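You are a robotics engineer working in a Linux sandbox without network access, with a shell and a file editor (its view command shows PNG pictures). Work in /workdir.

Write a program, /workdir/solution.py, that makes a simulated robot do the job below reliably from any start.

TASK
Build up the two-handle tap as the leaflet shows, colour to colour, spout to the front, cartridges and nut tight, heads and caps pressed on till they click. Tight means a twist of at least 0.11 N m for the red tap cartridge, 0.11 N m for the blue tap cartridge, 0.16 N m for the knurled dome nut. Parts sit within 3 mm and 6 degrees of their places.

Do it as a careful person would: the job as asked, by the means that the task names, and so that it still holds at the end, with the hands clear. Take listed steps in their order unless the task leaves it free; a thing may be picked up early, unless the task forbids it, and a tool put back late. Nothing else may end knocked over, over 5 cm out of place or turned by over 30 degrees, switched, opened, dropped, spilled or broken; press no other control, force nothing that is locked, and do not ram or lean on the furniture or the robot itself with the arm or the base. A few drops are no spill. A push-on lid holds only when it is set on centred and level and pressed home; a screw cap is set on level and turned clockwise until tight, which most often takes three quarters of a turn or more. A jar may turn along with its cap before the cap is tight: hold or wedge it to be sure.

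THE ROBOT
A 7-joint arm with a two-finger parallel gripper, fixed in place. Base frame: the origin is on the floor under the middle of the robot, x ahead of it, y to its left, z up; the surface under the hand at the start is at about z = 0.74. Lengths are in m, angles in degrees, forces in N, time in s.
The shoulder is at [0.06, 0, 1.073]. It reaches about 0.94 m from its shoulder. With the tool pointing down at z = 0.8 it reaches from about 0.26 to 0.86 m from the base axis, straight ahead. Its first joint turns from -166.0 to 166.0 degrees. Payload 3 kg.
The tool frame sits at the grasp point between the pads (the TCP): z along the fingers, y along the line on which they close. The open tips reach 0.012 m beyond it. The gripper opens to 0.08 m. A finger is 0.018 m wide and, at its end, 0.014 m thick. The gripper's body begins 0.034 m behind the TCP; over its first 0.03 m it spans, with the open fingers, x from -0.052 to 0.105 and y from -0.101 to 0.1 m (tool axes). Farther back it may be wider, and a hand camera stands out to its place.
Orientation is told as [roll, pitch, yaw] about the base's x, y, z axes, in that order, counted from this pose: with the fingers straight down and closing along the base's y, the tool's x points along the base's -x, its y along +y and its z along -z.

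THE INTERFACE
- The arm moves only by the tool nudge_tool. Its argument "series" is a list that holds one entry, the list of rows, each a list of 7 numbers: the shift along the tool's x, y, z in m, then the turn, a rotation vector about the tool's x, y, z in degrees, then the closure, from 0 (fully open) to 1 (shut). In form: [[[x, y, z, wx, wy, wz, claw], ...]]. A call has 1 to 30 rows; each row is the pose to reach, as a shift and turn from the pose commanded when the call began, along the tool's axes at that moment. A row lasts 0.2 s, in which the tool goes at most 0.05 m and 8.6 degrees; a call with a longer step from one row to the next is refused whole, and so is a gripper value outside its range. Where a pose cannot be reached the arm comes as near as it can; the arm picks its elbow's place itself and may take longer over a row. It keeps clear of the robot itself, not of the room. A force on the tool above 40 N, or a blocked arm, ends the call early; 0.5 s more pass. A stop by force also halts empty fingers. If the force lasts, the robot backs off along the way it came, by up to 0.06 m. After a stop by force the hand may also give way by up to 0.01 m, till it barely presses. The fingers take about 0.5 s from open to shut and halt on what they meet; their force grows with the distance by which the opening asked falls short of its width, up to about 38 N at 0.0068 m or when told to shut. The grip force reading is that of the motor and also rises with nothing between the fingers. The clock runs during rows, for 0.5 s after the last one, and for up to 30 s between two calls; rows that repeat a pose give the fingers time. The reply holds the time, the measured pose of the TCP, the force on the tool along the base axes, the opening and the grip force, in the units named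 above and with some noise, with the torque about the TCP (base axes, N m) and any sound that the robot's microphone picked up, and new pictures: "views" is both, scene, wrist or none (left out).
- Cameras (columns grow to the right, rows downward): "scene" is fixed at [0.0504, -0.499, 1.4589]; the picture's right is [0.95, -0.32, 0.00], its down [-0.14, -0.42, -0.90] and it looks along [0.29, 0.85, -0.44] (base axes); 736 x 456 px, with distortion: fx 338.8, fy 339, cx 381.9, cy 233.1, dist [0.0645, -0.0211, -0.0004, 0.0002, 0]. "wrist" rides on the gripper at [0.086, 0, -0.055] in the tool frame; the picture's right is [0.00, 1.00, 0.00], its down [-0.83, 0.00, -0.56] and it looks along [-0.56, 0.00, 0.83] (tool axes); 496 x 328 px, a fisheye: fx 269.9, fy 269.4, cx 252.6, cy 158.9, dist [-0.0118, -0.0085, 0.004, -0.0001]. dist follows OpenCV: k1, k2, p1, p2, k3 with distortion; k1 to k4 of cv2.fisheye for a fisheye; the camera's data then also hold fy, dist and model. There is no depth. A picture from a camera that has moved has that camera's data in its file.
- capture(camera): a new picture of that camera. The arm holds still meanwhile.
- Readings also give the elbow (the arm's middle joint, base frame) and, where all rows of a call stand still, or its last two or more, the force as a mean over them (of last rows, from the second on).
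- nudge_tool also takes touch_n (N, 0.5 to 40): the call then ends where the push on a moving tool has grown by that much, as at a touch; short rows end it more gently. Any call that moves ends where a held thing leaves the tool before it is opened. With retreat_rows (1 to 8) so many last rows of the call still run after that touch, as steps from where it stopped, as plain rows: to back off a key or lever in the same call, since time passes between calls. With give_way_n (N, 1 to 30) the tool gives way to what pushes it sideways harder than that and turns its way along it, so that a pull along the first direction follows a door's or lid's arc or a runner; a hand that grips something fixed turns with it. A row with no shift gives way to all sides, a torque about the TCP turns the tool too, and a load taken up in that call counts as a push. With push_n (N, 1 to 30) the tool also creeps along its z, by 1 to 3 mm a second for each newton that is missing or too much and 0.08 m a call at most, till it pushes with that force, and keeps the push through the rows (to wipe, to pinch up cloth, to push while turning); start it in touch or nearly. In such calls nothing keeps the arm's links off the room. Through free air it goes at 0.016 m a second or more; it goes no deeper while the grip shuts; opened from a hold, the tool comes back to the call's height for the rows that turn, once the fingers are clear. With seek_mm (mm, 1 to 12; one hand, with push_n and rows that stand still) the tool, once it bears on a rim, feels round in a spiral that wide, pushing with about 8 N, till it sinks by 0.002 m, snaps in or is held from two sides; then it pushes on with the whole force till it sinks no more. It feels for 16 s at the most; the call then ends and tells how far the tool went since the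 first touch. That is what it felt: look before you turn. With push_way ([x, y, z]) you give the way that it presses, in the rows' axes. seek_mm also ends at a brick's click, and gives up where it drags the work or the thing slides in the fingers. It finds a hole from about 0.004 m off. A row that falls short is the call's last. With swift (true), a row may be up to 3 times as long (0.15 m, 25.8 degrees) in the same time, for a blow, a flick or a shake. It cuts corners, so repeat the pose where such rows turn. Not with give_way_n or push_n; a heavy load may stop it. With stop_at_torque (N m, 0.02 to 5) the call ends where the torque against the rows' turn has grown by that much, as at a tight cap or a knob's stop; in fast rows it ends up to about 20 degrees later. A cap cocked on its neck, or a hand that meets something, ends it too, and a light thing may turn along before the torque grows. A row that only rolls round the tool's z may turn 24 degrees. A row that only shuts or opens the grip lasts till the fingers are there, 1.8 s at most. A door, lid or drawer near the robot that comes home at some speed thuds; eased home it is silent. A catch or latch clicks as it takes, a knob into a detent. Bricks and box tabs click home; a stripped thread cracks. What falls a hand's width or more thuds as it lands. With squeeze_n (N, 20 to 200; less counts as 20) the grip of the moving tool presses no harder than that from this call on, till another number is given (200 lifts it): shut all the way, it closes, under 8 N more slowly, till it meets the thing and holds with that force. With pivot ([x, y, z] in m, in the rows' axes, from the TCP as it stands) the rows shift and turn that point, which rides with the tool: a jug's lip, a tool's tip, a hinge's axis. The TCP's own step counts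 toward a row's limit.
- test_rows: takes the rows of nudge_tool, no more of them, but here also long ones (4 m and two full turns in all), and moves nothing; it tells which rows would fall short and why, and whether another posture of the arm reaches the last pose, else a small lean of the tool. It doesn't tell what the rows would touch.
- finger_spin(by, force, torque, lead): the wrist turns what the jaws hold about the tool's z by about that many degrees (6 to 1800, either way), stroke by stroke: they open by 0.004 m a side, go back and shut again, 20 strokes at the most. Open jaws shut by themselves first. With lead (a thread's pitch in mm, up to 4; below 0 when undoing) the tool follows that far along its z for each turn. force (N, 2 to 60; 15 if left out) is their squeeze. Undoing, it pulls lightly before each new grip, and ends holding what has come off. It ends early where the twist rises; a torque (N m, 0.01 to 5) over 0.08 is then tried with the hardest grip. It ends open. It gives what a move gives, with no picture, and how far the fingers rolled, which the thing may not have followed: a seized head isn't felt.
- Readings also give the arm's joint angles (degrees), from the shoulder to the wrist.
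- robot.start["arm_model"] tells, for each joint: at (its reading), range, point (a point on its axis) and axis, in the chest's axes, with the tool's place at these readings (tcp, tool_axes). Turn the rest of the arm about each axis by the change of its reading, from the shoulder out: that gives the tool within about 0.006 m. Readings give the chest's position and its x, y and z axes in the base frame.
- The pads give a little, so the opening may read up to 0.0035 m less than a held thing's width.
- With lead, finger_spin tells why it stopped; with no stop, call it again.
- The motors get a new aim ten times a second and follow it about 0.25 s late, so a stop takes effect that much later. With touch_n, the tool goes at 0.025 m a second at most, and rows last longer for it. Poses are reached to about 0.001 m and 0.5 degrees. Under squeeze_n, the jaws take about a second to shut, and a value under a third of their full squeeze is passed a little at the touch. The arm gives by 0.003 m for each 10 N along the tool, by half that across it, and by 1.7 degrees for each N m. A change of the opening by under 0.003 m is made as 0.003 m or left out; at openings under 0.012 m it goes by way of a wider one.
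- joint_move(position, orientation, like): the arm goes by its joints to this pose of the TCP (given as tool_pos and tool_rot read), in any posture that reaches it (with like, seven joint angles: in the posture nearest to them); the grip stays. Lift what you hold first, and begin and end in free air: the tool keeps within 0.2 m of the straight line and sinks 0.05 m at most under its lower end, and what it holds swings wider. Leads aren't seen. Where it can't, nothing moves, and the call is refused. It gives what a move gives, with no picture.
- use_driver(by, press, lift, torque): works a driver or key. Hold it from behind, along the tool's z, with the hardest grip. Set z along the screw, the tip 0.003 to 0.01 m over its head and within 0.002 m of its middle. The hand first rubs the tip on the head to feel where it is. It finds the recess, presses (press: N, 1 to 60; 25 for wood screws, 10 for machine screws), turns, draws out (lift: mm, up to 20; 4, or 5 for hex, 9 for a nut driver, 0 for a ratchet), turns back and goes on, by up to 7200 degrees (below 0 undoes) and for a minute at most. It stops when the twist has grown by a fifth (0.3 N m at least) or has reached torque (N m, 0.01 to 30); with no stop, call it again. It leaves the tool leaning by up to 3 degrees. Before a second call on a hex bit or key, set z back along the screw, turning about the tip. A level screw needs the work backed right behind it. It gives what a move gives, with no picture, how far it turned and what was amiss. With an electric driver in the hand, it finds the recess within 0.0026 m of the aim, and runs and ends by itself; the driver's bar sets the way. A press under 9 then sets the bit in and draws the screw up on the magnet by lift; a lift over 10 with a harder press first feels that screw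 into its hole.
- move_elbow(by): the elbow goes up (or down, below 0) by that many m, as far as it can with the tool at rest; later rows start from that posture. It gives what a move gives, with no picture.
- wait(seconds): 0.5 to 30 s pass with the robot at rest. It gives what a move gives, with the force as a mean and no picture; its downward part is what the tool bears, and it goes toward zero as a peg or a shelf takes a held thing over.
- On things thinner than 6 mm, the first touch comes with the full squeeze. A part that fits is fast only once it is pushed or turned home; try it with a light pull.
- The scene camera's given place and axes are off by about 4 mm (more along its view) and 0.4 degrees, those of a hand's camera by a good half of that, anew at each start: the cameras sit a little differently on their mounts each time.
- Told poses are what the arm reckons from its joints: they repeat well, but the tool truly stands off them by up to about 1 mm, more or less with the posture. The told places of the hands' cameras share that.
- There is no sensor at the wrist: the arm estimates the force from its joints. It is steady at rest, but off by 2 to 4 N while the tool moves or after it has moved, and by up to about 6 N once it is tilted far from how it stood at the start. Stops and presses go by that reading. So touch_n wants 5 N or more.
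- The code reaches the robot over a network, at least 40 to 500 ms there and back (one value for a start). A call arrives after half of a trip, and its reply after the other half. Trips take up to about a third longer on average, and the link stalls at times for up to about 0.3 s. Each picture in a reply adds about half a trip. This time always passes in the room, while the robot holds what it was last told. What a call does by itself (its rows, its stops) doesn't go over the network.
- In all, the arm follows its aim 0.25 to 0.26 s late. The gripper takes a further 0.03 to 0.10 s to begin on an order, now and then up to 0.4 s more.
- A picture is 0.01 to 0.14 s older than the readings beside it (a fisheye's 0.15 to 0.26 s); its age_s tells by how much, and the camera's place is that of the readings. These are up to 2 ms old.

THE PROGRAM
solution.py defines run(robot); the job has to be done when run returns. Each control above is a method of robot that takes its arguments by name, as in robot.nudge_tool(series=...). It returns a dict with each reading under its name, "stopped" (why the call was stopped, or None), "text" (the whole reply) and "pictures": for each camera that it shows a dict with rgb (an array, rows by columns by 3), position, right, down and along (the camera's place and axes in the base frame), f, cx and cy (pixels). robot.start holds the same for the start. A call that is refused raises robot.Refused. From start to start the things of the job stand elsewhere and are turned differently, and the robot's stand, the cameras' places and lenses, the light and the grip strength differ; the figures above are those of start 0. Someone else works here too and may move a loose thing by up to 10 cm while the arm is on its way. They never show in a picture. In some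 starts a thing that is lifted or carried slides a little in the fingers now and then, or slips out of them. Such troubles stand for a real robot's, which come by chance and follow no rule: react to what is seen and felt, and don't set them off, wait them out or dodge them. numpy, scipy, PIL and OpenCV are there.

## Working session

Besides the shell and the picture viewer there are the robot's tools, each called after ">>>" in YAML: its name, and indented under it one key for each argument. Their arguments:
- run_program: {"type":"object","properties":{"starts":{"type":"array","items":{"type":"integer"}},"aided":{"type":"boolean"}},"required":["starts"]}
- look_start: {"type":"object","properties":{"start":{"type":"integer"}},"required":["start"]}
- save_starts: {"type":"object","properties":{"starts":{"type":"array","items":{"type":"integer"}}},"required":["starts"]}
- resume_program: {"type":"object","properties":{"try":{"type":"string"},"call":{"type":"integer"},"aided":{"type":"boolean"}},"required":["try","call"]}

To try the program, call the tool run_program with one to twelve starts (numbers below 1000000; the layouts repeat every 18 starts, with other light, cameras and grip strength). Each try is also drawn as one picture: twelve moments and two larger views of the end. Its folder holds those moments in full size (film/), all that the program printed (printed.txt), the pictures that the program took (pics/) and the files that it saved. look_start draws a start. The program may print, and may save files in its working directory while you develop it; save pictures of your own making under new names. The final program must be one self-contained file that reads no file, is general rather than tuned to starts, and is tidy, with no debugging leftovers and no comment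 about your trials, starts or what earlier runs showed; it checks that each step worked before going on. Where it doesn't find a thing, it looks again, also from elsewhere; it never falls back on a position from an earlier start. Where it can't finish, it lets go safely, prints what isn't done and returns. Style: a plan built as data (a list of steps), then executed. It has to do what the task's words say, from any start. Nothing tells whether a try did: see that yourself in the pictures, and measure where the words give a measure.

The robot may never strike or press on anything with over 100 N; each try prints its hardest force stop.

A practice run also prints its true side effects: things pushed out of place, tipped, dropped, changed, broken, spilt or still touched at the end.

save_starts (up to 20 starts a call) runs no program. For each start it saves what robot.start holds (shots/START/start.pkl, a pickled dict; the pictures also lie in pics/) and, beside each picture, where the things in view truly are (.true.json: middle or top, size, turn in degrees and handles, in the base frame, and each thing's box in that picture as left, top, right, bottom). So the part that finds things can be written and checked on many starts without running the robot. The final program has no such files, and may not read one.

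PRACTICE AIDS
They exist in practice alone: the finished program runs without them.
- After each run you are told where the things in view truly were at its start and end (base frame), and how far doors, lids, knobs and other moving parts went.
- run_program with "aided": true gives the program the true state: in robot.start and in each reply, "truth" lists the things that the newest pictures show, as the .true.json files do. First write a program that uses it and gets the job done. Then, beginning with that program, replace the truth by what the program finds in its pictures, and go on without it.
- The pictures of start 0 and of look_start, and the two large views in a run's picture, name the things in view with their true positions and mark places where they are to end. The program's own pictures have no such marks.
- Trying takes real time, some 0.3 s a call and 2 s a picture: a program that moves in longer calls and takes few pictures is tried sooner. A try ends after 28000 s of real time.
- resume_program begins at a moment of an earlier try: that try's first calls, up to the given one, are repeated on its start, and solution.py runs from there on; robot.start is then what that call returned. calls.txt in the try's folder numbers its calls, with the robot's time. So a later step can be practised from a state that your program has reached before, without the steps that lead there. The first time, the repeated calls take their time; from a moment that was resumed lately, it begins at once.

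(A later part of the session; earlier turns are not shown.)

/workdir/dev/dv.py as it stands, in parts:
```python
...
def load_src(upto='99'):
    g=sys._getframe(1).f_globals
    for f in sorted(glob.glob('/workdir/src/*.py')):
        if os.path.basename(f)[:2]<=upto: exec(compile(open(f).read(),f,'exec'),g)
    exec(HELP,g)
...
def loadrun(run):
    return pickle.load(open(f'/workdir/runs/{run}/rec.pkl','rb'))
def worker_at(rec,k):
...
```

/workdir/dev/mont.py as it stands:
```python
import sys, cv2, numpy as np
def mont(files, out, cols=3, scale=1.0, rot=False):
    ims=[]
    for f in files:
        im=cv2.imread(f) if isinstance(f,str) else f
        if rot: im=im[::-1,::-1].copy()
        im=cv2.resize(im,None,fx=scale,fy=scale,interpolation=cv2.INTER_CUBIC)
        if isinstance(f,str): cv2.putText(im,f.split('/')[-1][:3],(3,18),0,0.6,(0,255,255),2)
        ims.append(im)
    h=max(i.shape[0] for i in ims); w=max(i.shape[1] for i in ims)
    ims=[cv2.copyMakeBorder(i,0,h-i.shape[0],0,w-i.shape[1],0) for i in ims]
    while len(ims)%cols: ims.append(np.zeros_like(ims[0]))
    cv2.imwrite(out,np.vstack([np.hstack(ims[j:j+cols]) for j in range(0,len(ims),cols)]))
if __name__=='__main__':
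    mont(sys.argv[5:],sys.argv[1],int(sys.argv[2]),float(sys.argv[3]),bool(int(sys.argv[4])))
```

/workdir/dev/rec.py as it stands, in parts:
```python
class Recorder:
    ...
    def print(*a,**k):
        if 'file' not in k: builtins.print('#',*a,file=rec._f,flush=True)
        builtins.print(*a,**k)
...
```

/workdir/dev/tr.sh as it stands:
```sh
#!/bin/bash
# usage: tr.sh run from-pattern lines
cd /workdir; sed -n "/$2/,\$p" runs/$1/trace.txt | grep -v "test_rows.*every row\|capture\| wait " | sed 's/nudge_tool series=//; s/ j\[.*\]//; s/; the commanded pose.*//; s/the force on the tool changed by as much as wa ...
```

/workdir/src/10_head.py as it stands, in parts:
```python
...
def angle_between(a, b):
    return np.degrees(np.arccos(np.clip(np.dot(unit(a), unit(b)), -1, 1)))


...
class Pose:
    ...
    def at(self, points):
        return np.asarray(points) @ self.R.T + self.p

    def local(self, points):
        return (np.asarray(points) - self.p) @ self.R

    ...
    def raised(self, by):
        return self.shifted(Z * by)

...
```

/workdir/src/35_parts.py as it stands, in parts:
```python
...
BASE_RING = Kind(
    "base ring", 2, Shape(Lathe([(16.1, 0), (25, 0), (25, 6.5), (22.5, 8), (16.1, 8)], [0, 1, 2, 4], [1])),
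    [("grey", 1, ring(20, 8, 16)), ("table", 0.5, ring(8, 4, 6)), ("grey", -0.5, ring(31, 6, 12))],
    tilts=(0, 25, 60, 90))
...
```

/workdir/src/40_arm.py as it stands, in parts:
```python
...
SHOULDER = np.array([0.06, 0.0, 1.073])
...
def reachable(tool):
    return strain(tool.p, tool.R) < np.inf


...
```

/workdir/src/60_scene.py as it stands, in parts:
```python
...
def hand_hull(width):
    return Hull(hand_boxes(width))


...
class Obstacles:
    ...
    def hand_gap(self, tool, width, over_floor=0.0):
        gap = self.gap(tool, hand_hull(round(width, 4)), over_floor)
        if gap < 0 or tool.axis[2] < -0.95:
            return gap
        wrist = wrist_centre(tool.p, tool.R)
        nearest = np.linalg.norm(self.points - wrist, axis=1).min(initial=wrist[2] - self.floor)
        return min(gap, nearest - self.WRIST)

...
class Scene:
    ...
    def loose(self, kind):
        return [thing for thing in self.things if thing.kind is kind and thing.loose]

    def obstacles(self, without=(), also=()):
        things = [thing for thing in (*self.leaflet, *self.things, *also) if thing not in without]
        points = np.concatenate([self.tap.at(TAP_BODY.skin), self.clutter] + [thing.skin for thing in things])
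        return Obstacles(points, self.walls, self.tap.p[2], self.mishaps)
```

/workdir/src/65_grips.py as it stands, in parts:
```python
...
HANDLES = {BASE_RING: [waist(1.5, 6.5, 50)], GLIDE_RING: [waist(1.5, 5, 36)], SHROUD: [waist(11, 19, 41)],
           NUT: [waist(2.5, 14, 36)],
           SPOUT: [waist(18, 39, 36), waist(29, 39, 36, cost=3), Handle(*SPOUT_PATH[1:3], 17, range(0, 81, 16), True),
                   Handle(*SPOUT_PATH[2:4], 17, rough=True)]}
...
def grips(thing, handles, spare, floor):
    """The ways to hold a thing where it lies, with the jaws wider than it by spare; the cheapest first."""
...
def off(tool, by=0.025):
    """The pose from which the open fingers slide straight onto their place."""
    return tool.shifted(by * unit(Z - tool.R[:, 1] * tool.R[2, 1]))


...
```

```bash
cd /workdir; cat runs/042_start8/printed.txt | cut -c1-250; dev/tr.sh 042_start8 ">> lay" 90
```

```text
Trying again, as the fingers missed the base ring.
Trying again, as the hand was stopped in flight.
  inspect base ring 1 0.53 [(29, 0.56), (0, 0.53), (0, 0.53), (0, 0.53), (0, 0.53), (29, 0.53), (30, 0.34)]
Trying again, as the base ring can't be gripped where it lies.
  inspect base ring 1 0.53 [(30, 0.55), (30, 0.55), (0, 0.53), (0, 0.53), (0, 0.53), (0, 0.53), (29, 0.35)]
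Trying again, as the base ring can't be gripped where it lies.
  inspect base ring 1 0.55 [(30, 0.56), (30, 0.56), (0, 0.55), (0, 0.55), (0, 0.55), (0, 0.55), (30, 0.34)]
Trying again, as the base ring can't be gripped where it lies.
  inspect base ring 1 0.54 [(30, 0.56), (30, 0.55), (0, 0.54), (0, 0.54), (0, 0.54), (0, 0.54), (30, 0.35)]
Giving up, as the base ring can't be gripped where it lies. Not done:
  lay: base ring
  lay: base ring
  screw on: blue cartridge
  screw on: red cartridge
  lay: shroud
  lay: shroud
  lay: glide ring
  clear front: spout
  lay: spout
  square spout: spout
  lay: glide ring
  screw on: dome nut
  square spout: spout
  click on: red head
  click on: blue head
  click on: red cap
  click on: blue cap
# >> lay base ring@-90 [76s]
# >> insert base ring@-90  [76s]
# >> take base ring grip(c1.0 w50 lean0 roll0) [84s]
69 1rows claw0.25 t71.9 p[0.351, 0.5445, 0.9346] r[-0.1, 0.1, 90.1] F[0.0, -1.4, -1.0] Tz0.02 w0.0599
71 9rows claw0.25 t74.5 p[0.1088, 0.7665, 0.8642] r[-0.2, 0.2, 48.5] F[0.7, -0.9, -0.7] Tz-0.04 w0.0599 
72 1rows claw0.25 views=wrist t75.4 p[0.109, 0.7664, 0.8643] r[-0.1, 0.2, 48.5] F[0.5, -0.7, -0.7] Tz-0.05 w0.0599 pic 17
  refine base ring n1 fit 0.65 d[ 0.5  -0.14  0.  ] turn 0.0
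74 2rows claw0.25 t77.3 p[0.0794, 0.7336, 0.8183] r[-0.1, 0.2, 48.5] F[-0.1, 0.6, -0.5] Tz-0.04 w0.0599 
75 1rows claw0.25 views=wrist t78.1 p[0.0794, 0.7335, 0.8182] r[-0.1, 0.2, 48.6] F[0.0, 0.5, -0.5] Tz-0.03 w0.0599 pic 18
  refine base ring n2 fit 0.34 d[-0.  0.  0.] turn 0.0
76 5rows claw0.25 touch_n=8 t81.5 p[0.0801, 0.7333, 0.7592] r[0.2, -0.2, 48.6] F[0.6, -1.0, 0.6] Tz0.1 w0.0599 
77 2rows claw0.25 touch_n=8 t82.7 p[0.0799, 0.7334, 0.7535] r[0.2, -0.2, 48.6] F[0.1, -0.4, 0.3] Tz-0.01 w0.0599 
78 1rows claw1.00 squeeze_n=22 t85.1 p[0.0798, 0.7334, 0.7536] r[0.2, -0.2, 48.6] F[0.1, -0.4, 0.4] Tz-0.02 w0.0
# Trying again, as the fingers missed the base ring.
# >> free_hand [98s]
# >> let_go [98s]
79 1rows claw0.90 t85.9 p[0.0798, 0.7334, 0.7536] r[0.2, -0.2, 48.6] F[0.0, -0.4, 0.4] Tz-0.02 w0.0081
80 1rows claw0.90 touch_n=16 t87.7 p[0.0799, 0.7332, 0.7783] r[0.2, -0.2, 48.6] F[1.6, 0.1, -0.1] Tz-0.23 w0.0081 
81 2rows claw0.90 touch_n=20.0 t90.0 p[0.08, 0.7337, 0.8186] r[0.2, -0.2, 48.6] F[-0.5, 0.2, -0.6] Tz-0.19 w0.0081 
# >> survey [102s]
82 1rows claw0.00 t91.2 p[0.08, 0.7337, 0.8186] r[0.2, -0.2, 48.6] F[-0.4, 0.2, -0.6] Tz-0.18 w0.0799
# >> unwind [103s]
85 14rows claw0.00 t94.9 p[0.5221, 0.5242, 0.9934] r[-0.1, 5.1, 34.1] F[0.8, 0.4, -0.8] Tz-0.05 w0.0799 
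86 1rows claw0.00 views=wrist t95.7 p[0.5222, 0.524, 0.9932] r[-0.2, 5.0, 34.0] F[1.0, 0.5, -0.5] Tz-0.11 w0.0799 pic 19
89 8rows claw0.00 t98.2 p[0.5987, 0.4821, 0.9934] r[0.0, 5.1, 89.2] F[0.4, 1.4, -0.8] Tz-0.07 w0.0799 
90 1rows claw0.00 views=wrist t99.0 p[0.5986, 0.4822, 0.9936] r[-0.1, 5.1, 89.0] F[0.5, 1.2, -0.5] Tz-0.1 w0.0799 pic 20
93 5rows claw0.00 t101.0 p[0.5565, 0.4836, 0.979] r[-0.2, 18.0, 59.0] F[0.5, 0.5, -0.5] Tz-0.1 w0.0799 
94 1rows claw0.00 views=wrist t101.8 p[0.5567, 0.4833, 0.9788] r[0.0, 18.1, 59.1] F[1.1, 0.7, -0.7] Tz-0.05 w0.0799 pic 21
97 7rows claw0.00 t104.1 p[0.3503, 0.4587, 0.98] r[0.0, 25.0, 104.1] F[2.0, 3.1, -1.5] Tz-0.1 w0.0799 
98 1rows claw0.00 views=wrist t104.9 p[0.3503, 0.4587, 0.98] r[-0.1, 24.9, 104.0] F[1.6, 2.8, -0.9] Tz-0.09 w0.0799 pic 22
101 6rows claw0.00 t107.0 p[0.1302, 0.458, 0.9799] r[-0.2, 24.9, 103.9] F[1.4, 1.8, 0.2] Tz-0.3 w0.0799 
102 1rows claw0.00 views=wrist t107.8 p[0.1302, 0.458, 0.9799] r[-0.1, 24.9, 104.0] F[1.4, 1.8, 0.0] Tz-0.33 w0.0799 pic 23
105 9rows claw0.00 t110.5 p[0.0673, 0.512, 1.0051] r[0.3, 15.2, 164.6] F[2.3, 0.4, -0.9] Tz-0.04 w0.0799 
106 1rows claw0.00 views=wrist t111.3 p[0.067, 0.5121, 1.0053] r[0.3, 15.1, 164.4] F[2.5, 0.3, -0.8] Tz-0.08 w0.0799 pic 24
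109 4rows claw0.00 t113.0 p[0.0762, 0.6578, 1.0307] r[0.2, 11.8, 138.8] F[0.3, -1.6, -0.9] Tz-0.01 w0.0799 
110 1rows claw0.00 views=wrist t113.8 p[0.0759, 0.657, 1.0301] r[0.1, 11.8, 139.0] F[0.1, -1.9, -1.1] Tz0.11 w0.0799 pic 25
113 7rows claw0.00 t116.0 p[0.0518, 0.6827, 1.0388] r[-0.2, 21.8, 94.1] F[0.8, 1.4, -0.2] Tz-0.09 w0.0799 
114 1rows claw0.00 views=wrist t116.9 p[0.0518, 0.6824, 1.0385] r[-0.1, 21.9, 94.3] F[1.3, 1.5, -0.7] Tz-0.06 w0.0799 pic 26
117 7rows claw0.00 t119.4 p[-0.0015, 0.5043, 1.0184] r[0.1, 9.8, 49.2] F[1.1, -0.1, -1.9] Tz-0.04 w0.0799 
118 1rows claw0.00 views=wrist t120.2 p[-0.0016, 0.5046, 1.0183] r[0.0, 9.8, 49.3] F[1.1, -0.2, -1.8] Tz-0.1 w0.0799 pic 27
121 8rows claw0.00 t123.4 p[0.2803, 0.4034, 0.9996] r[0.2, 0.1, 104.1] F[1.2, -1.4, -0.4] Tz0.0 w0.0799 
122 1rows claw0.00 views=wrist t124.2 p[0.2803, 0.4035, 0.9996] r[0.2, 0.1, 104.1] F[1.2, -1.3, -0.3] Tz-0.01 w0.0799 pic 28
125 5rows claw0.00 t126.1 p[0.37, 0.5462, 0.9333] r[0.3, 0.3, 104.1] F[0.6, -1.4, -0.3] Tz0.08 w0.0799 
126 1rows claw0.00 views=wrist t127.7 p[0.3706, 0.5463, 0.9348] r[0.1, 0.1, 104.1] F[0.8, -0.9, -1.0] Tz0.01 w0.0799 pic 29
# >> unwind [151s]
128 5rows claw0.00 t137.4 p[0.2703, 0.4529, 1.0729] r[-0.1, -0.3, 90.1] F[0.3, 0.1, 0.0] Tz-0.06 w0.0799 
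129 joint_move position=[0.2704459101600539, 0.45355541987300907, 1.073] orientation=[0, 0, np.float64(90.10909535790027)] like=[np.float64(65.10909535790027), 0, 0, 125, 0, 60, -25] t139.1 p[0.2706, 0.4537, 1.0737] r[-0
# >> unwind [159s]
# >> lay base ring@-90 [159s]
# >> insert base ring@-90  [159s]
# >> stage base ring base ring@-90  [160s]
# >> take base ring grip(c2.3 w50 lean20 roll0) [166s]
132 1rows claw0.25 t144.9 p[0.2707, 0.4537, 1.0738] r[-0.1, -0.2, 90.1] F[-0.4, -0.5, 0.3] Tz-0.26 w0.0599
134 10rows claw0.25 t147.7 p[-0.011, 0.5548, 0.8717] r[0.1, -19.9, 153.2] F[2.4, -0.5, 0.5] Tz-0.06 w0.0599 
135 1rows claw0.25 views=wrist t148.5 p[-0.0106, 0.5543, 0.8717] r[0.2, -20.0, 153.0] F[1.4, -0.6, 0.1] Tz-0.04 w0.0599 pic 30
  refine base ring n1 fit 0.64 d[0.25 0.62 0.  ] turn 0.0
137 7rows claw0.25 t150.7 p[0.0273, 0.5354, 0.8215] r[0.1, -20.0, 153.6] F[1.5, -1.3, 0.2] Tz0.03 w0.0599 
138 1rows claw0.25 views=wrist t151.5 p[0.0273, 0.535, 0.8215] r[0.2, -19.9, 153.6] F[1.4, -1.1, 0.0] Tz0.07 w0.0599 pic 31
  refine base ring n2 fit 0.64 d[-0.1  -0.22  0.  ] turn 0.0
139 5rows claw0.25 touch_n=8 t154.9 p[0.0275, 0.5355, 0.7618] r[0.2, -20.0, 153.5] F[0.6, -0.3, 0.2] Tz0.05 w0.0599 
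140 2rows claw0.25 touch_n=8 t155.9 p[0.0273, 0.536, 0.7557] r[0.2, -19.9, 153.6] F[0.5, -1.0, 0.5] Tz0.15 w0.0599 
141 1rows claw1.00 squeeze_n=22 t157.1 p[0.0273, 0.5359, 0.7557] r[0.2, -19.9, 153.6] F[0.5, -0.9, 0.5] Tz0.15 w0.0488
# >> put_down  [179s]
142 2rows claw1.00 touch_n=20.0 t160.5 p[0.0275, 0.536, 0.8255] r[0.2, -19.9, 153.6] F[0.4, -1.3, -1.9] Tz-0.33 w0.0488 
# HELD base ring [0.02 1.07 0.  ] 0
144 2rows claw1.00 t161.7 p[0.0704, 0.5243, 0.8176] r[0.2, -20.1, 153.1] F[1.2, -1.4, -1.4] Tz0.04 w0.0488 
# HELD base ring [-0.11  0.4   0.15] 0
145 2rows claw1.00 touch_n=8 t164.3 p[0.0706, 0.525, 0.7678] r[0.1, -20.1, 153.1] F[0.4, -0.4, 0.5] Tz-0.03 w0.0488 
146 5rows claw1.00 touch_n=6 t165.9 p[0.0707, 0.5255, 0.7557] r[0.1, -20.1, 153.6] F[0.1, -1.3, 3.7] Tz0.11 w0.0488 
# >> let_go [188s]
147 1rows claw0.29 t167.1 p[0.0709, 0.5251, 0.7549] r[0.1, -20.0, 153.6] F[0.8, -0.7, 1.6] Tz0.2 w0.057
148 1rows claw0.29 touch_n=16 t168.7 p[0.0707, 0.5244, 0.78] r[0.1, -20.0, 153.6] F[1.9, 0.4, -0.6] Tz0.05 w0.057 
# >> take base ring grip(c0.8 w50 lean0 roll0) [192s]
150 2rows claw0.29 touch_n=20.0 t172.1 p[0.0707, 0.5247, 0.8197] r[0.1, -20.0, 153.6] F[1.1, -1.2, -2.5] Tz-0.27 w0.057 
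151 1rows claw0.25 t173.4 p[0.0707, 0.5247, 0.8196] r[0.1, -20.1, 153.6] F[1.1, -1.1, -2.5] Tz-0.26 w0.0599
153 4rows claw0.25 t175.0 p[0.0369, 0.5548, 0.8439] r[0.1, 0.1, 138.7] F[0.5, -0.8, -1.6] Tz-0.04 w0.0599 
154 1rows claw0.25 views=wrist t175.8 p[0.0365, 0.5547, 0.8437] r[0.1, 0.0, 138.9] F[1.3, -0.7, -1.5] Tz-0.07 w0.0599 pic 32
  refine base ring n1 fit 0.61 d[0.42 1.34 0.  ] turn 0.0
156 2rows claw0.25 t177.0 p[0.0703, 0.5246, 0.8184] r[0.1, -0.1, 138.9] F[0.2, -0.6, -0.5] Tz0.03 w0.0599 
157 1rows claw0.25 views=wrist t177.8 p[0.0702, 0.525, 0.8187] r[0.1, 0.0, 138.9] F[0.4, -0.5, -0.4] Tz-0.05 w0.0599 pic 33
  refine base ring n2 fit 0.63 d[ 0.   -0.36  0.  ] turn 0.0
158 5rows claw0.25 touch_n=8 t181.2 p[0.0706, 0.5261, 0.7602] r[0.1, 0.0, 138.9] F[1.8, -1.5, 1.9] Tz0.06 w0.0599 
159 3rows claw0.25 touch_n=8 t182.6 p[0.0712, 0.5259, 0.7537] r[0.1, 0.0, 138.9] F[1.0, -0.1, 0.9] Tz0.07 w0.0599 
160 1rows claw1.00 squeeze_n=22 t183.8 p[0.0708, 0.5259, 0.7539] r[-0.2, 0.2, 138.9] F[0.5, 0.1, -0.6] Tz0.01 w0.0477
161 2rows claw1.00 touch_n=20.0 t187.2 p[0.0704, 0.5255, 0.8236] r[-0.2, 0.2, 138.9] F[1.5, -0.2, -3.1] Tz-0.06 w0.0477 
# HELD base ring [ 0.65  0.03 -0.1 ] 0
163 6rows claw1.00 t189.2 p[0.2232, 0.6067, 0.8278] r[-0.1, 0.5, 130.8] F[-0.2, -0.4, -1.1] Tz-0.13 w0.0129 stopped in row 5: the held thing left the tool
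# HELD base ring [-11.59  78.14  54.87] 57
# Trying again, as the hand was stopped in flight.
# >> free_hand [213s]
```

View /workdir/runs/042_start8/film.png

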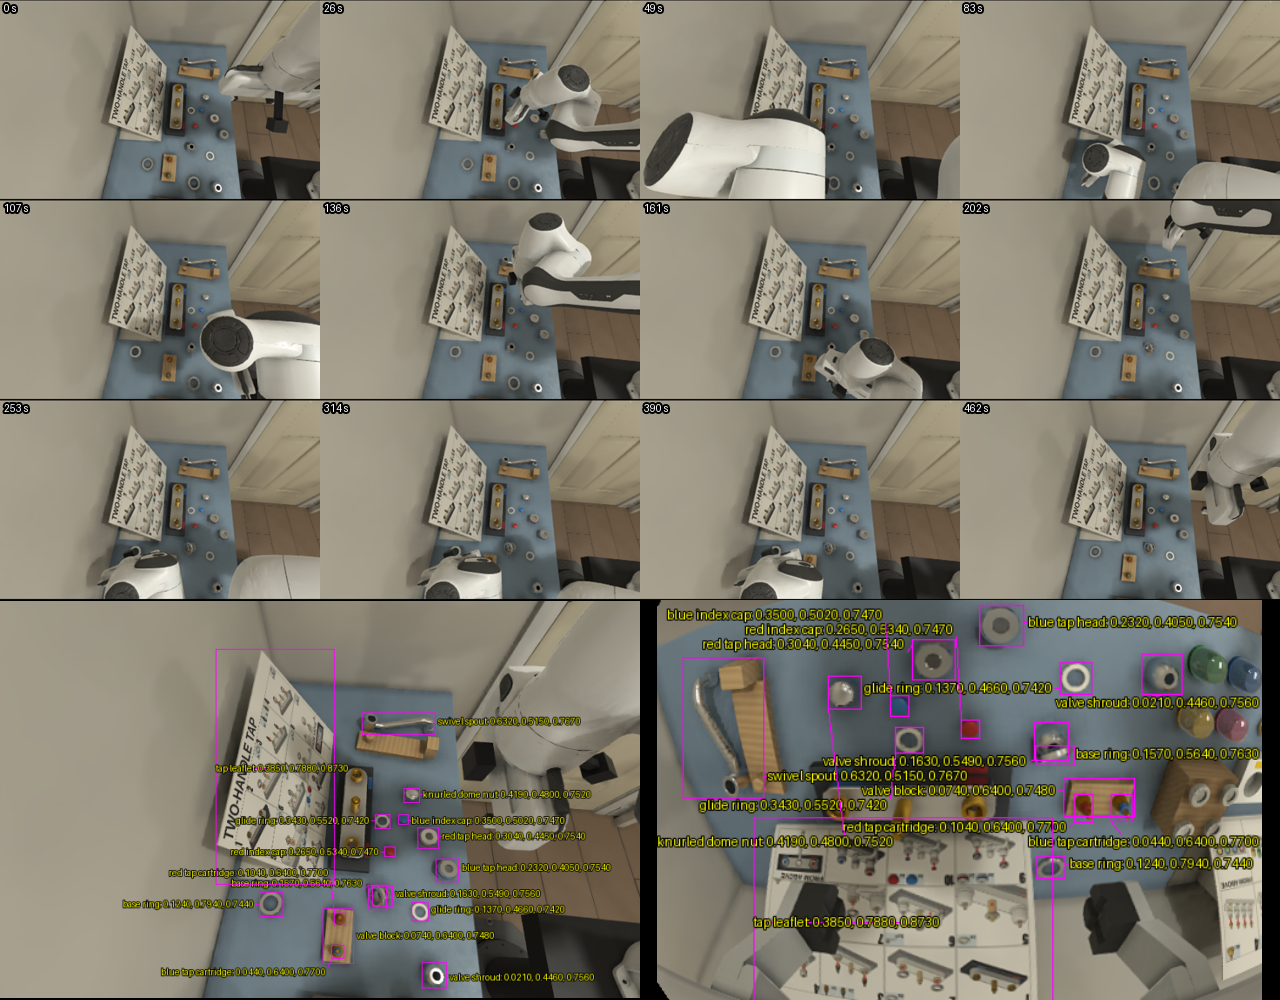

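```bash
cd /workdir; cat dev/dv.py; cat src/55_find.py
```

```text
import pickle,glob,sys,time,json,os
sys.path.insert(0,'/workdir/dev')
from mont import mont
def load_src(upto='99'):
    g=sys._getframe(1).f_globals
    for f in sorted(glob.glob('/workdir/src/*.py')):
        if os.path.basename(f)[:2]<=upto: exec(compile(open(f).read(),f,'exec'),g)
    exec(HELP,g)
HELP='''
DEBUG=[]
def rot_of(rpy): return Rotation.from_euler('xyz', rpy, degrees=True).as_matrix() @ np.diag([-1.0,1,-1])
def mkview(r,cam=None): return View(r['pictures']['wrist'],cam or Camera(),Pose(r['tool_pos'],rot_of(r['tool_rot'])),r['gripper_width'])
def overlay(view,items,half=None,size=420,gain=1.5,centre=None):
    px=[view.project(p.at(s.edges(view,p)[0])) for s,p in items]
    allp=np.concatenate(px) if px else np.array([centre])
    c=(allp.min(0)+allp.max(0))/2 if centre is None else np.array(centre); half=half or (allp.max(0)-allp.min(0)).max()*0.6+6
    k=size/(2*half); M=np.array([[k,0,size/2-k*c[0]],[0,k,size/2-k*c[1]]])
    im=cv2.warpAffine(np.clip(view.rgb[:,:,::-1]*gain,0,255).astype(np.uint8),M,(size,size),flags=cv2.INTER_CUBIC)
    for q,col in zip(px,itertools.cycle([(0,255,0),(255,0,255),(0,255,255)])):
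        for p in q@M[:,:2].T+M[:,2]: cv2.circle(im,(int(p[0]*16),int(p[1]*16)),16,col,-1,cv2.LINE_AA,4)
    return im
'''
HELP+='''
def getdata(st):
    d=pickle.load(open(f'/workdir/data/{st}.pkl','rb')); m=Camera(Pose(*d['mount']),d.get('tint',(-0.1,0.04)))
    return Pose(*d['tap']),[mkview(r,m) for r in d['replies']],d['truth']
def ortho(tap,V,z=0.01,step=0.002,u=(-0.55,0.52),v=(-0.32,0.3)):
    U,W=np.meshgrid(np.arange(*u,step),np.arange(v[1],v[0],-step)); P=tap.at(np.stack([U,W,z+0*U],-1))
    acc=0;ws=0
    for view in V:
        px=view.project(P); d=view.pose.p-P; w=(d[...,2]/np.linalg.norm(d,axis=-1))**24*(sample(view.layer('free'),px)>0.99)+1e-12
        acc=acc+w[...,None]*sample(view.rgb.astype(np.float32),px); ws=ws+w
    return np.clip(acc/ws[...,None]*1.2,0,255).astype(np.uint8)[...,::-1].copy()
'''
HELP+='''
def getscene(st):
    tap,V,T=getdata(st); d=pickle.load(open(f'/workdir/data/scene{st}.pkl','rb'))
    sc=Scene(tap)
    for k in ('corners','sides','walls','clutter'): setattr(sc,k,d[k])
    K={k.name:k for k in KINDS+[LEAFLET]}; th=[Thing(K[n],Pose(p,R)) for n,p,R in d['things']]
    sc.leaflet=[t for t in th if t.kind is LEAFLET]; sc.things=[t for t in th if t.kind is not LEAFLET]
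    return sc,V,T
TNAME={'shroud':'valve shroud','dome nut':'knurled dome nut','spout':'swivel spout','leaflet':'tap leaflet'}
for h in ('red','blue'): TNAME.update({f'{h} head':f'{h} tap head',f'{h} cap':f'{h} index cap',f'{h} cartridge':f'{h} tap cartridge'})
np.set_printoptions(precision=2,suppress=True,linewidth=200)
'''
HELP+='''
class FakeRobot:
    class Refused(Exception): pass
    def __init__(s,start): s.start=start
    def test_rows(s,**k): return {'text':'ok'}
def loadrun(run):
    return pickle.load(open(f'/workdir/runs/{run}/rec.pkl','rb'))
def worker_at(rec,k):
    e=rec['dump'][k]; d=e[4]
    w=Builder(FakeRobot(rec['pics'][e[2]-1][1] if e[2] else rec['start']))
    sc=w.scene=Scene(Pose(*d['tap'])); w.arm.camera=Camera(Pose(*d['mount']),d['tint'])
    for k in ('corners','sides','walls','clutter'): setattr(sc,k,d[k])
    K={k.name:k for k in KINDS+[LEAFLET]}; th=[]
    for n,p,R,loose in d['things']:
        th.append(Thing(K[n],Pose(p,R))); th[-1].loose=loose
    sc.leaflet=[t for t in th if t.kind is LEAFLET]; sc.things=[t for t in th if t.kind is not LEAFLET]
    sc.falls={K[n]:p for n,p in d.get('falls',{}).items()}
    w.load=th[d['load']] if d['load'] is not None else None; w.hold=Pose(*d['hold']) if d['hold'] else None; w.arm.opening=d['opening']
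    return w
'''


# ---------------------------------------------------------------- finding the loose things

class Volume:
    """The colours that several views give to the cells of a box over the table.

    'solid' is low where any view sees the table through the cell.
    """

    CELL = np.array([2, 2, 4]) * MM
    COLOURS = ("table", "grey", "wood", "brass", "red", "blue", "dark")

    def __init__(self, views, frame, low, high, height=0.1):
        self.frame, self.low = frame, np.array([*low, 0])
        rough = np.ceil((np.subtract(high, low)) / (4 * self.CELL[:2])).astype(int)
        ticks = [self.low[i] + (np.arange(rough[i]) * 4 + 1.5) * self.CELL[i] for i in (0, 1)]
        ground = np.stack([*np.meshgrid(*ticks, indexing="ij"), np.zeros(rough)], -1)
        size = (4 * rough[::-1]).tolist()
        stacks = [np.dstack([view.layer(c) for c in self.COLOURS] + [np.ones(view.rgb.shape[:2], np.float32)])
                  * view.layer("free")[..., None] for view in views]
        levels = []
        for z in np.arange(0, height + MM, self.CELL[2]):
            points, total, through = frame.at(ground + z * Z), 0, 0
            for view, colours in zip(views, stacks):
                sight = view.pose.p - points
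                worth = ramp(unit(sight)[..., 2], 0.35, 0.6) * ramp(np.linalg.norm(sight, axis=-1), 0.6, 0.35)
                px = cv2.resize(view.project(points).astype(np.float32), size)
                seen = cv2.remap(colours, px, None, cv2.INTER_LINEAR)
                through = np.maximum(through, seen[..., 0])
                total = total + seen * cv2.resize(worth.astype(np.float32), size)[..., None]
            mean = total[..., :-1] / (total[..., -1:] + 0.05)
            solid = (1 - through) * (total[..., -1] > 0.3)
            levels.append((np.dstack([mean, solid]) * 255).astype(np.uint8))
        self.cells = dict(zip(self.COLOURS + ("solid",), np.stack(levels, 2).transpose(3, 0, 1, 2).copy()))
        self.shape = self.cells["solid"].shape

    def index(self, points):
        """Cell numbers of points given in the volume's frame."""
        index = np.rint((points - self.low) / self.CELL).astype(np.int32)
        return tuple(np.clip(index[..., i], 0, self.shape[i] - 1) for i in range(3))

    def footprint(self, points, margin):
        """The cells of the ground plan under the given points, widened by margin."""
        plan = np.zeros(self.shape[:2], np.uint8)
        cells = np.rint((self.frame.local(points) - self.low) / self.CELL).astype(np.int32)
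        cv2.fillConvexPoly(plan, cv2.convexHull(cells[:, 1::-1].copy()), 1)
        return cv2.distanceTransform(1 - plan, cv2.DIST_L2, 3) * self.CELL[0] <= margin

    def table_corners(self):
        """The corners of the part of the table that the volume covers."""
        plan = cv2.morphologyEx((self.cells["table"][..., 0] > 128).astype(np.uint8), cv2.MORPH_OPEN, np.ones((5, 5)))
        _, labels, stats, _ = cv2.connectedComponentsWithStats(plan)
        large = 1 + np.flatnonzero(stats[1:, cv2.CC_STAT_AREA] > 0.1 * stats[1:, cv2.CC_STAT_AREA].max())
        corners = cv2.boxPoints(cv2.minAreaRect(np.argwhere(np.isin(labels, large)).astype(np.float32)))
        return self.frame.at(self.low + np.pad(corners, ((0, 0), (0, 1))) * self.CELL)

    def clutter(self, allowed):
        """Points on upright blocks that enclose whatever else stands where allowed[u, v] is true."""
        solid = (self.cells["solid"] > 128) & allowed[..., None]
        plan = cv2.morphologyEx(solid[..., 1:6].any(2).astype(np.uint8), cv2.MORPH_OPEN, np.ones((3, 3)))
        count, labels, stats, _ = cv2.connectedComponentsWithStats(cv2.morphologyEx(plan, cv2.MORPH_CLOSE, np.ones((5, 5))))
        points = [np.zeros((0, 3))]
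        for k in range(1, count):
            if stats[k, cv2.CC_STAT_AREA] > 40:
                top = np.flatnonzero(solid[labels == k].sum(0) > 8).max(initial=1) * self.CELL[2]
                outline = max(cv2.findContours((labels == k).astype(np.uint8), cv2.RETR_EXTERNAL, cv2.CHAIN_APPROX_NONE)[0], key=len)
                rim, lid = outline[::3, 0, ::-1], np.argwhere(labels[::4, ::4] == k) * 4
                points += [np.pad(cells * self.CELL[:2], ((0, 0), (0, 1)), constant_values=z)
                           for cells, z in [(lid, top)] + [(rim, z) for z in np.arange(top, 0, -0.01)]]
        return self.frame.at(self.low + np.concatenate(points))

    def patches(self, colour, allowed):
        """Places on the table, 20 mm apart, near which the colour shows where allowed[u, v] is true."""
        plan = (self.cells[colour][..., :14] > 140).any(2) & allowed
        squares, counts = np.unique(np.argwhere(plan) // 10, axis=0, return_counts=True)
        return self.frame.at(self.low + np.pad(squares[counts > 15] * 10 + 4.5, ((0, 0), (0, 1))) * self.CELL)

    def merit(self, kind, p, R):
        """How well the colours suit things at the places p with the axes R, in the volume's frame."""
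        return sum(weight * self.cells[colour][self.index(p[..., None, :] + points @ np.swapaxes(R, -1, -2))].mean(-1)
                   for colour, weight, points in kind.probes) / 255

    def search(self, kind, allowed, wanted):
        """The likeliest poses of a kind of thing, where allowed[u, v] is true, with their merits."""
        colour, _, (anchor, *_) = kind.probes[0]
        cells = self.cells[colour][::2, ::2] * allowed[::2, ::2, None]
        strong = cells > 140
        if len(kind.rests) > 100:
            strong &= cells > cv2.blur(self.cells[colour][::2, ::2], (11, 11)) + 50.0
        seeds = self.low + np.argwhere(strong) * [2, 2, 1] * self.CELL
        places, axes, merits = [], [], []
        for R, low, high in kind.rests:
            p = seeds - R @ anchor
            p = p[(p[:, 2] > low - 2.1 * MM) & (p[:, 2] < high + 2.1 * MM)]
            p[:, 2] = np.clip(p[:, 2], low, high)
            merit = self.merit(kind, p, R)
            best = np.argsort(-merit)[:2000 // len(kind.rests) + 10]
            places += list(p[best])
            axes += [R] * len(best)
            merits += list(merit[best])
        if not places:
            return []
        merits = np.array(merits)
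        ends = np.array(places)[:, None] + kind.ends @ np.swapaxes(axes, 1, 2)
        found = []
        while len(found) < wanted and merits.max() > 0.4:
            k = merits.argmax()
            found.append(self.climb(kind, Pose(places[k], axes[k])))
            merits[np.linalg.norm(ends - ends[k], axis=-1).max(1) < 0.01 + 0.15 * kind.size] = 0
        return found

    def climb(self, kind, pose):
        dice = np.random.default_rng(0)
        for size in np.array([4, 4, 3, 3, 2, 2, 1.5, 1]) * MM:
            change = dice.normal(size=(250, 6)) * kind.freedom * size
            R = Rotation.from_rotvec(change[:, 3:] / kind.size * [2, 2, 1]).as_matrix() @ pose.R
            p = pose.at(kind.middle) + change[:, :3] - R @ kind.middle
            merit = self.merit(kind, p, R)
            best = np.argsort(-merit)[:8]
            mean = Rotation.from_matrix(R[best]).mean().as_matrix()
            pose = Pose((p + R @ kind.middle)[best].mean(0) - mean @ kind.middle, mean)
        return float(self.merit(kind, pose.p, pose.R)), self.frame @ pose


def best_views(kind, pose, views, count=4):
    """The views that show a thing largest and with the least of it hidden."""
    points = pose.at(kind.shape.skin[::max(1, len(kind.shape.skin) // 60)])
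    worths = []
    for view in views:
        sight = view.pose.p - pose.at(kind.middle)
        share = np.mean(view.read("free", points) > 0.99)
        worths.append((share > 0.3) * share ** 2 * ramp(unit(sight)[2], 0.3, 0.7) / np.linalg.norm(sight))
    return [views[k] for k in np.argsort(worths)[::-1][:count] if worths[k] > 0.4 * max(worths)]


def refine(kind, pose, views, reaches=(4, 3, 2, 1.5, 1.5)):
    """The pose near the given one in which the thing's edges lie on the pictures', and their agreement."""
    changes = kind.changes(pose)

    def place(x, view=None):
        change = x @ changes
        return pose.turned(twist(change[3:]), pose.at(kind.middle)).shifted(change[:3])

    if not views:
        return pose, 0.0
    pose = place(fit(kind.shape, views, place, np.ones(len(changes)), reaches))
    scores, shares = np.array([agreement(kind.shape, pose, view) for view in views]).T
    return pose, float(scores @ shares / (shares.sum() + 0.05))


class Thing:
    """One thing in the room. It is loose until it is on the tap; views are close ones of it where it lies."""

    def __init__(self, kind, pose):
        self.kind, self.pose, self.loose, self.views = kind, pose, True, []

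    @property
    def middle(self):
        return self.pose.at(self.kind.middle)

    @property
    def skin(self):
        return self.pose.at(self.kind.shape.skin)

    def overlaps(self, other):
        a, b = sorted((self, other), key=lambda thing: thing.kind.size)
        if {a.kind, b.kind} == {SPOUT, REST} or b.kind is BLOCK and a.kind in CARTRIDGE.values():
            return False
        apart = cKDTree(b.skin).query(a.skin[::3])[0]
        return np.mean(apart < 4 * MM) > 0.3 or b.kind.round and np.linalg.norm(a.middle - b.middle) < 0.6 * b.kind.size


def detect(volume, views, wanted, allowed, known=()):
    """Things of the wanted kinds (a kind is listed as often as it is wanted), the clearest first."""
    tries = []
    for kind in dict.fromkeys(wanted):
        for merit, pose in volume.search(kind, allowed, wanted.count(kind) + 4):
            pose, fits = refine(kind, pose, best_views(kind, pose, views))
            if merit > 1.0 and merit + fits > 1.55:
                tries.append((min(merit, 1.5) + fits, Thing(kind, pose)))
    wanted, found = list(wanted), []
    for _, thing in sorted(tries, key=lambda t: -t[0]):
        if thing.kind in wanted and not any(thing.overlaps(other) for other in (*known, *found)):
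            wanted.remove(thing.kind)
            found.append(thing)
    return found


def slide(kind, pose, views):
    """The pose, shifted level by up to 12 mm, in which the thing's edges show best, and how well."""
    shifts, merits = patch(*[np.arange(-12, 12.1, 1.5)] * 2, 0) * MM, 0
    for view in views:
        points, tangents = kind.shape.edges(view, pose)
        few = slice(None, None, 1 + len(points) // 50)
        points, tangents, maps = pose.at(points[few]), tangents[few] @ pose.R.T, view.layer("edges")
        px, middle = view.project(points), pose.at(kind.middle)
        along = view.project(points + 1e-4 * tangents) - px
        normal = np.rint(np.arctan2(along[:, 1], along[:, 0]) * 8 / np.pi + 4).astype(int) % 8
        px = np.rint(px + (view.project(middle + shifts) - view.project(middle))[:, None]).astype(int)
        px = np.clip(px, 0, np.array(maps.shape[:0:-1]) - 1)
        merits = merits + maps[normal, px[..., 1], px[..., 0]].mean(1)
    return merits.max(), pose.shifted(shifts[merits.argmax()])


def tumbles(kind, places, views, possible):
    """Likely poses, among the possible ones, of a round thing that lies in any way near one of the places."""
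    poses = []
    for tilt in kind.tilts:
        tries = []
        for place, yaw in itertools.product(places, range(0, 360, 20 if tilt % 180 else 360)):
            R = turn(Z, yaw) @ turn(X, tilt)
            origin = place - (R @ kind.middle) * [1, 1, 0] - Z * (kind.shape.skin @ R[2]).min()
            tries.append(slide(kind, Pose(origin, R), views))
        poses += itertools.islice(filter(possible, (pose for _, pose in sorted(tries, key=lambda t: -t[0]))), 3)
    return poses
```

```bash
cd /workdir; cat > dev/h1.py <<'E'
from dv import *
load_src()
rec=loadrun('042_start8')
ks=[i for i,d in enumerate(rec['dump']) if d[0]=='shove']
w=worker_at(rec,ks[0]); sc=w.scene
print('corners',sc.tap.local(sc.corners)*1e3)
print('leaflet',[sc.tap.local(l.pose.p)*1e3 for l in sc.leaflet], 'walls',[(sc.tap.local(p)*1e3,n@sc.tap.R) for p,n in sc.walls])
for t in sc.things: print(t.kind.name,sc.tap.local(t.pose.p)*1e3,t.loose, np.linalg.norm((t.pose.p-SHOULDER)[:2]))
t=sc.loose(BASE_RING)[0]; ob=sc.obstacles([t])
gs=grips(t,HANDLES[t.kind],0.005,ob.floor); print(len(gs))
import collections
why=collections.Counter()
for g in gs:
    tool=g.tool; res='ok'
    for i,pose in enumerate((tool, off(tool, 0.012), *(off(tool).raised(z) for z in (0, 0.025, 0.05, 0.09)))):
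        c=pose.at(hand_hull(g.opening).corners)
        wl=(c@ob.normals.T-ob.offsets).min()
        gap=ob.hand_gap(pose,g.opening)
        if wl<0: res=f'wall{i}'
        elif gap<0: res=f'gap{i}'
        elif not reachable(pose): res=f'reach{i}'
        if res!='ok': break
    why[res]+=1
print(why)
print([(round(g.cost,1),round(angle_between(g.tool.axis,-Z))) for g in gs[:10]])
E
cd dev; OMP_NUM_THREADS=1 python h1.py
```

```text
corners [[-521.92 -272.43    0.  ]
 [ 436.52 -280.62    0.  ]
 [ 441.17  262.74    0.  ]
 [-517.27  270.93    0.  ]]
leaflet [array([31.93, 68.28,  0.  ])] walls [(array([-519.6 ,   -0.75,    0.  ]), array([ 1.  , -0.01,  0.  ])), (array([-38.05, 266.84,   0.  ]), array([-0.01, -1.  ,  0.  ])), (array([438.85,  -8.94,   0.  ]), array([-1.  ,  0.01,  0.  ]))]
glide ring [-213.37 -158.2     0.  ] True 0.4732485624802358
glide ring [ -7.37 -73.33   0.  ] True 0.6206168532333718
blue cartridge [-305.95   16.23    3.  ] True 0.641266809212121
red cartridge [-245.85   16.14    3.  ] True 0.6426812093814991
red cap [-85.39 -91.08   0.  ] True 0.5723550304049405
dome nut [  69.23 -145.31    0.  ] True 0.6003322228366205
blue cap [  -0.56 -123.65    0.  ] True 0.5797472156147794
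valve block [-276.12   16.08    0.  ] True 0.641163457676914
spout rest [ 218.79 -104.36    0.  ] True 0.7291987335230393
base ring [-225.63  169.96    0.  ] True 0.797601436593137
red head [ -46.56 -179.76    0.  ] True 0.5082566599775575
blue head [-118.41 -218.87    0.  ] True 0.4415275978144578
shroud [-329.77 -177.71    0.  ] True 0.4487796014700078
spout [279.82 -24.07   3.36] True 0.8293562047781191
shroud [-187.62  -74.69    0.  ] True 0.5599889535872261
183
Counter({'gap0': 116, 'wall0': 65, 'gap1': 1, 'ok': 1})
[(np.float64(1.5), 5), (np.float64(1.5), 5), (np.float64(1.5), 5), (np.float64(1.5), 5), (np.float64(1.6), 5), (np.float64(1.6), 5), (np.float64(1.6), 5), (np.float64(1.6), 10), (np.float64(1.6), 5), (np.float64(1.6), 10)]
```

```bash
cd /workdir; cat runs/042_start6/printed.txt | cut -c1-200; dev/tr.sh 042_start6 ">> click_on blue head" 50
```

```text
  brass base ring 0.02
  brass base ring 0.0
  test blue cartridge 20.9/0.20 20.7/0.14 20.0/0.14 19.3/0.09 18.6/-0.09 18.6/0.33 19.3/0.42
  proud blue cartridge 1.3 [ 1.1 -2.2  1.9] 0
  inspect red cartridge 4 0.58 [(102, 0.63), (102, 0.62), (102, 0.51), (82, 0.45), (65, 0.43), (102, 0.4), (65, 0.38)]
  inspect red cartridge 4 0.61 [(102, 0.66), (102, 0.64), (102, 0.51), (76, 0.43), (69, 0.42), (102, 0.39), (77, 0.39)]
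  test red cartridge 21.2/0.31 20.9/0.13 20.5/0.14 20.0/0.01 19.1/-0.13 18.4/0.28 18.9/0.56
  proud red cartridge 1.1 [-0.2 -1.3  1.6] 0
  brass shroud 0.0
  brass shroud 0.0
  brass glide ring 0.0
  inspect spout 4 0.67 [(1, 0.67), (1, 0.67)]
  brass spout 0.0
  brass glide ring 0.0
  test dome nut 35.0/0.10 35.0/0.53 35.4/0.41 35.7/0.41
  proud dome nut 0.2 [ 0.4 -1.6  1.2] 0
Trying again, as the fingers missed the red head.
  proud red head 0.9 [ 2.2 -0.5  0.4] 1
  proud blue head 15.6 [ 0.9 -0.2  1.4] 1
  proud blue head -13.1 [0.6 0.4 3.4] 1
Trying again, as the blue head is not on the tap.
  inspect blue head 4 0.56 [(180, 0.61), (180, 0.61), (180, 0.61), (0, 0.47), (0, 0.47), (0, 0.47), (0, 0.47)]
  inspect blue head 4 0.47 [(180, 0.52), (180, 0.52), (180, 0.52), (180, 0.52), (0, 0.44), (0, 0.44), (0, 0.44)]
  SLID blue tap head call 808 [ 0.05  0.28 -1.07] -4 w 0.0428
  SLID blue tap head call 810 [  4.6   -0.4  -21.79] -83 w 0.0421
  inspect blue head 4 0.56 [(0, 0.56), (0, 0.56), (17, 0.43), (30, 0.43), (20, 0.34), (180, 0.33), (180, 0.32)]
  proud blue head 0.9 [0.1 0.  5. ] 2
  proud red cap 1.3 [ 0.9 -0.8  4.5] 3
  proud blue cap 1.4 [-1.8 -1.4  2.7] 4
The tap is built up.
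# >> click_on blue head@90 [1064s]
# >> insert blue head@90  [1064s]
# >> take blue head grip(c0.2 w44 lean0 roll0) [1064s]
661 1rows claw0.33 t940.8 p[0.26, 0.5753, 0.8855] r[-0.1, 0.1, 101.0] F[1.7, -0.5, -1.2] Tz0.11 w0.0538 | 
663 6rows claw0.33 t942.7 p[0.203, 0.4273, 0.8474] r[0.0, -0.3, 80.3] F[0.1, -1.9, -0.4] Tz0.04 w0.0538 
664 1rows claw0.33 views=wrist t943.5 p[0.203, 0.4273, 0.8476] r[0.0, -0.3, 80.4] F[-0.1, -1.9, -0.7] Tz0.0 w0.0538 pic 77
  refine blue head n1 fit 0.49 d[-0.29  0.36  0.  ] turn 0.0
666 2rows claw0.33 t944.7 p[0.1958, 0.3832, 0.8224] r[0.0, -0.4, 80.4] F[1.6, -2.5, 0.6] Tz0.09 w0.0538 
667 1rows claw0.33 views=wrist t945.5 p[0.196, 0.3834, 0.8224] r[-0.1, -0.3, 80.4] F[1.7, -2.6, 0.4] Tz0.07 w0.0538 pic 78
  refine blue head n2 fit 0.53 d[-0.05 -0.23  0.  ] turn 0.0
668 5rows claw0.33 touch_n=8 t948.8 p[0.1947, 0.3831, 0.7639] r[0.2, 0.0, 80.4] F[1.1, -0.7, 1.4] Tz0.08 w0.0538 
669 3rows claw0.33 touch_n=8 t950.0 p[0.1956, 0.3831, 0.758] r[0.3, 0.1, 80.4] F[0.0, -1.2, 1.8] Tz0.11 w0.0538 
670 1rows claw1.00 squeeze_n=22 t951.4 p[0.1952, 0.3835, 0.758] r[-0.1, 0.4, 80.4] F[0.7, -0.5, 0.3] Tz0.22 w0.0432 | 
671 2rows claw1.00 touch_n=20.0 t954.8 p[0.1947, 0.383, 0.8284] r[-0.1, 0.4, 80.4] F[2.3, -0.8, -1.3] Tz0.21 w0.0432 
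# HELD blue tap head [-0.44 -0.27 -1.71] 0
673 13rows claw1.00 t958.1 p[0.4391, 0.5765, 0.8739] r[-0.1, 0.3, 80.5] F[1.0, 0.8, -1.5] Tz0.22 w0.0432 
# HELD blue tap head [ 0.12  0.05 -1.21] 0
674 1rows claw1.00 touch_n=8 t959.1 p[0.4396, 0.5765, 0.8622] r[-0.1, 0.3, 80.4] F[0.9, -1.1, -0.4] Tz0.1 w0.0432 
675 3rows claw1.00 touch_n=8 t960.3 p[0.4395, 0.5766, 0.8626] r[-0.1, 0.3, 80.4] F[0.8, -0.7, 0.1] Tz0.17 w0.0432 
676 3rows claw1.00 touch_n=8 t961.5 p[0.4406, 0.5755, 0.862] r[-0.1, 0.4, 80.4] F[0.8, -1.0, -0.4] Tz0.03 w0.0432 
677 3rows claw1.00 touch_n=8 t962.7 p[0.4393, 0.5754, 0.8617] r[-0.1, 0.4, 80.4] F[0.2, -1.3, -0.8] Tz0.06 w0.0432 
678 3rows claw1.00 touch_n=6 t963.9 p[0.4398, 0.5757, 0.8543] r[-0.1, 0.4, 80.4] F[-0.3, -2.8, 1.6] Tz0.08 w0.0432 
679 1rows claw1.00 t964.6 p[0.4397, 0.5757, 0.8543] r[-0.1, 0.4, 80.4] F[-0.2, -2.8, 1.5] Tz0.07 w0.0432 
# >> let_go [1095s]
680 1rows claw0.36 t965.6 p[0.4396, 0.5756, 0.8532] r[-0.1, 0.4, 80.4] F[0.8, -1.6, -1.3] Tz0.13 w0.0513 | 
681 1rows claw0.36 touch_n=16 t967.2 p[0.4397, 0.5754, 0.8781] r[-0.1, 0.4, 80.4] F[0.9, 0.6, 1.0] Tz0.04 w0.0513 
# >> press_top blue head@90  [1097s]
683 1rows claw1.00 t970.0 p[0.4392, 0.5755, 0.8786] r[-0.2, 0.4, 80.4] F[1.3, -0.3, 2.9] Tz0.14 w0.0 | 
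685 1rows claw1.00 t970.8 p[0.4394, 0.5751, 0.8829] r[-0.1, 0.4, 86.5] F[0.7, -1.1, -0.9] Tz-0.09 w0.0 
686 21rows claw1.00 touch_n=27 t974.1 p[0.4402, 0.5763, 0.8815] r[0.0, 0.0, 86.7] F[0.9, -0.2, 1.4] Tz0.06 w0.0 stopped in row 13: touch
#   proud blue head 15.6 [ 0.9 -0.2  1.4] 1
687 1rows claw1.00 t974.9 p[0.4391, 0.5742, 0.8857] r[0.0, -0.1, 86.7] F[1.9, -0.7, 0.1] Tz-0.05 w0.0 
# >> press_top blue head@90  [1105s]
689 1rows claw1.00 t975.8 p[0.4392, 0.5741, 0.8856] r[0.0, -0.1, 86.7] F[1.8, -0.7, 0.1] Tz-0.05 w0.0 | 
691 1rows claw1.00 t976.6 p[0.4403, 0.5747, 0.8838] r[0.0, 0.0, 86.6] F[2.7, -0.2, -0.3] Tz0.09 w0.0 
692 22rows claw1.00 touch_n=33 t981.6 p[0.4398, 0.5751, 0.8528] r[0.0, -0.1, 86.7] F[0.6, 0.4, 3.4] Tz0.14 w0.0 
#   proud blue head -13.1 [0.6 0.4 3.4] 1
693 4rows claw1.00 t983.0 p[0.4391, 0.5744, 0.8853] r[0.0, -0.1, 86.7] F[2.4, -1.4, -1.4] Tz0.08 w0.0 
# Trying again, as the blue head is not on the tap.
# >> free_hand [1111s]
# >> let_go [1111s]
694 1rows claw0.90 t984.0 p[0.4392, 0.5744, 0.8854] r[0.0, -0.1, 86.7] F[2.5, -1.4, -1.1] Tz0.08 w0.008 | 
695 1rows claw0.90 touch_n=16 t985.5 p[0.4397, 0.5748, 0.9105] r[0.0, -0.1, 86.7] F[1.4, -1.2, 0.2] Tz0.1 w0.008 
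# >> survey [1112s]
696 1rows claw0.00 t986.7 p[0.4397, 0.5748, 0.9105] r[0.0, -0.1, 86.7] F[1.4, -1.0, 0.3] Tz0.1 w0.08 | 
# >> unwind [1113s]
699 11rows claw0.00 t989.7 p[0.5063, 0.5159, 0.991] r[0.0, 5.1, 5.8] F[2.5, -0.1, -1.0] Tz0.05 w0.08 
700 1rows claw0.00 views=wrist t990.5 p[0.5063, 0.5159, 0.9912] r[0.0, 5.0, 6.0] F[2.4, 0.1, -0.9] Tz0.03 w0.08 pic 79
703 8rows claw0.00 t992.8 p[0.5542, 0.4438, 0.9924] r[0.1, 5.3, 61.0] F[0.3, 0.1, -0.2] Tz0.13 w0.08 
704 1rows claw0.00 views=wrist t993.6 p[0.5542, 0.4437, 0.9923] r[0.1, 5.3, 60.8] F[0.3, 0.0, 0.1] Tz0.14 w0.08 pic 80
```

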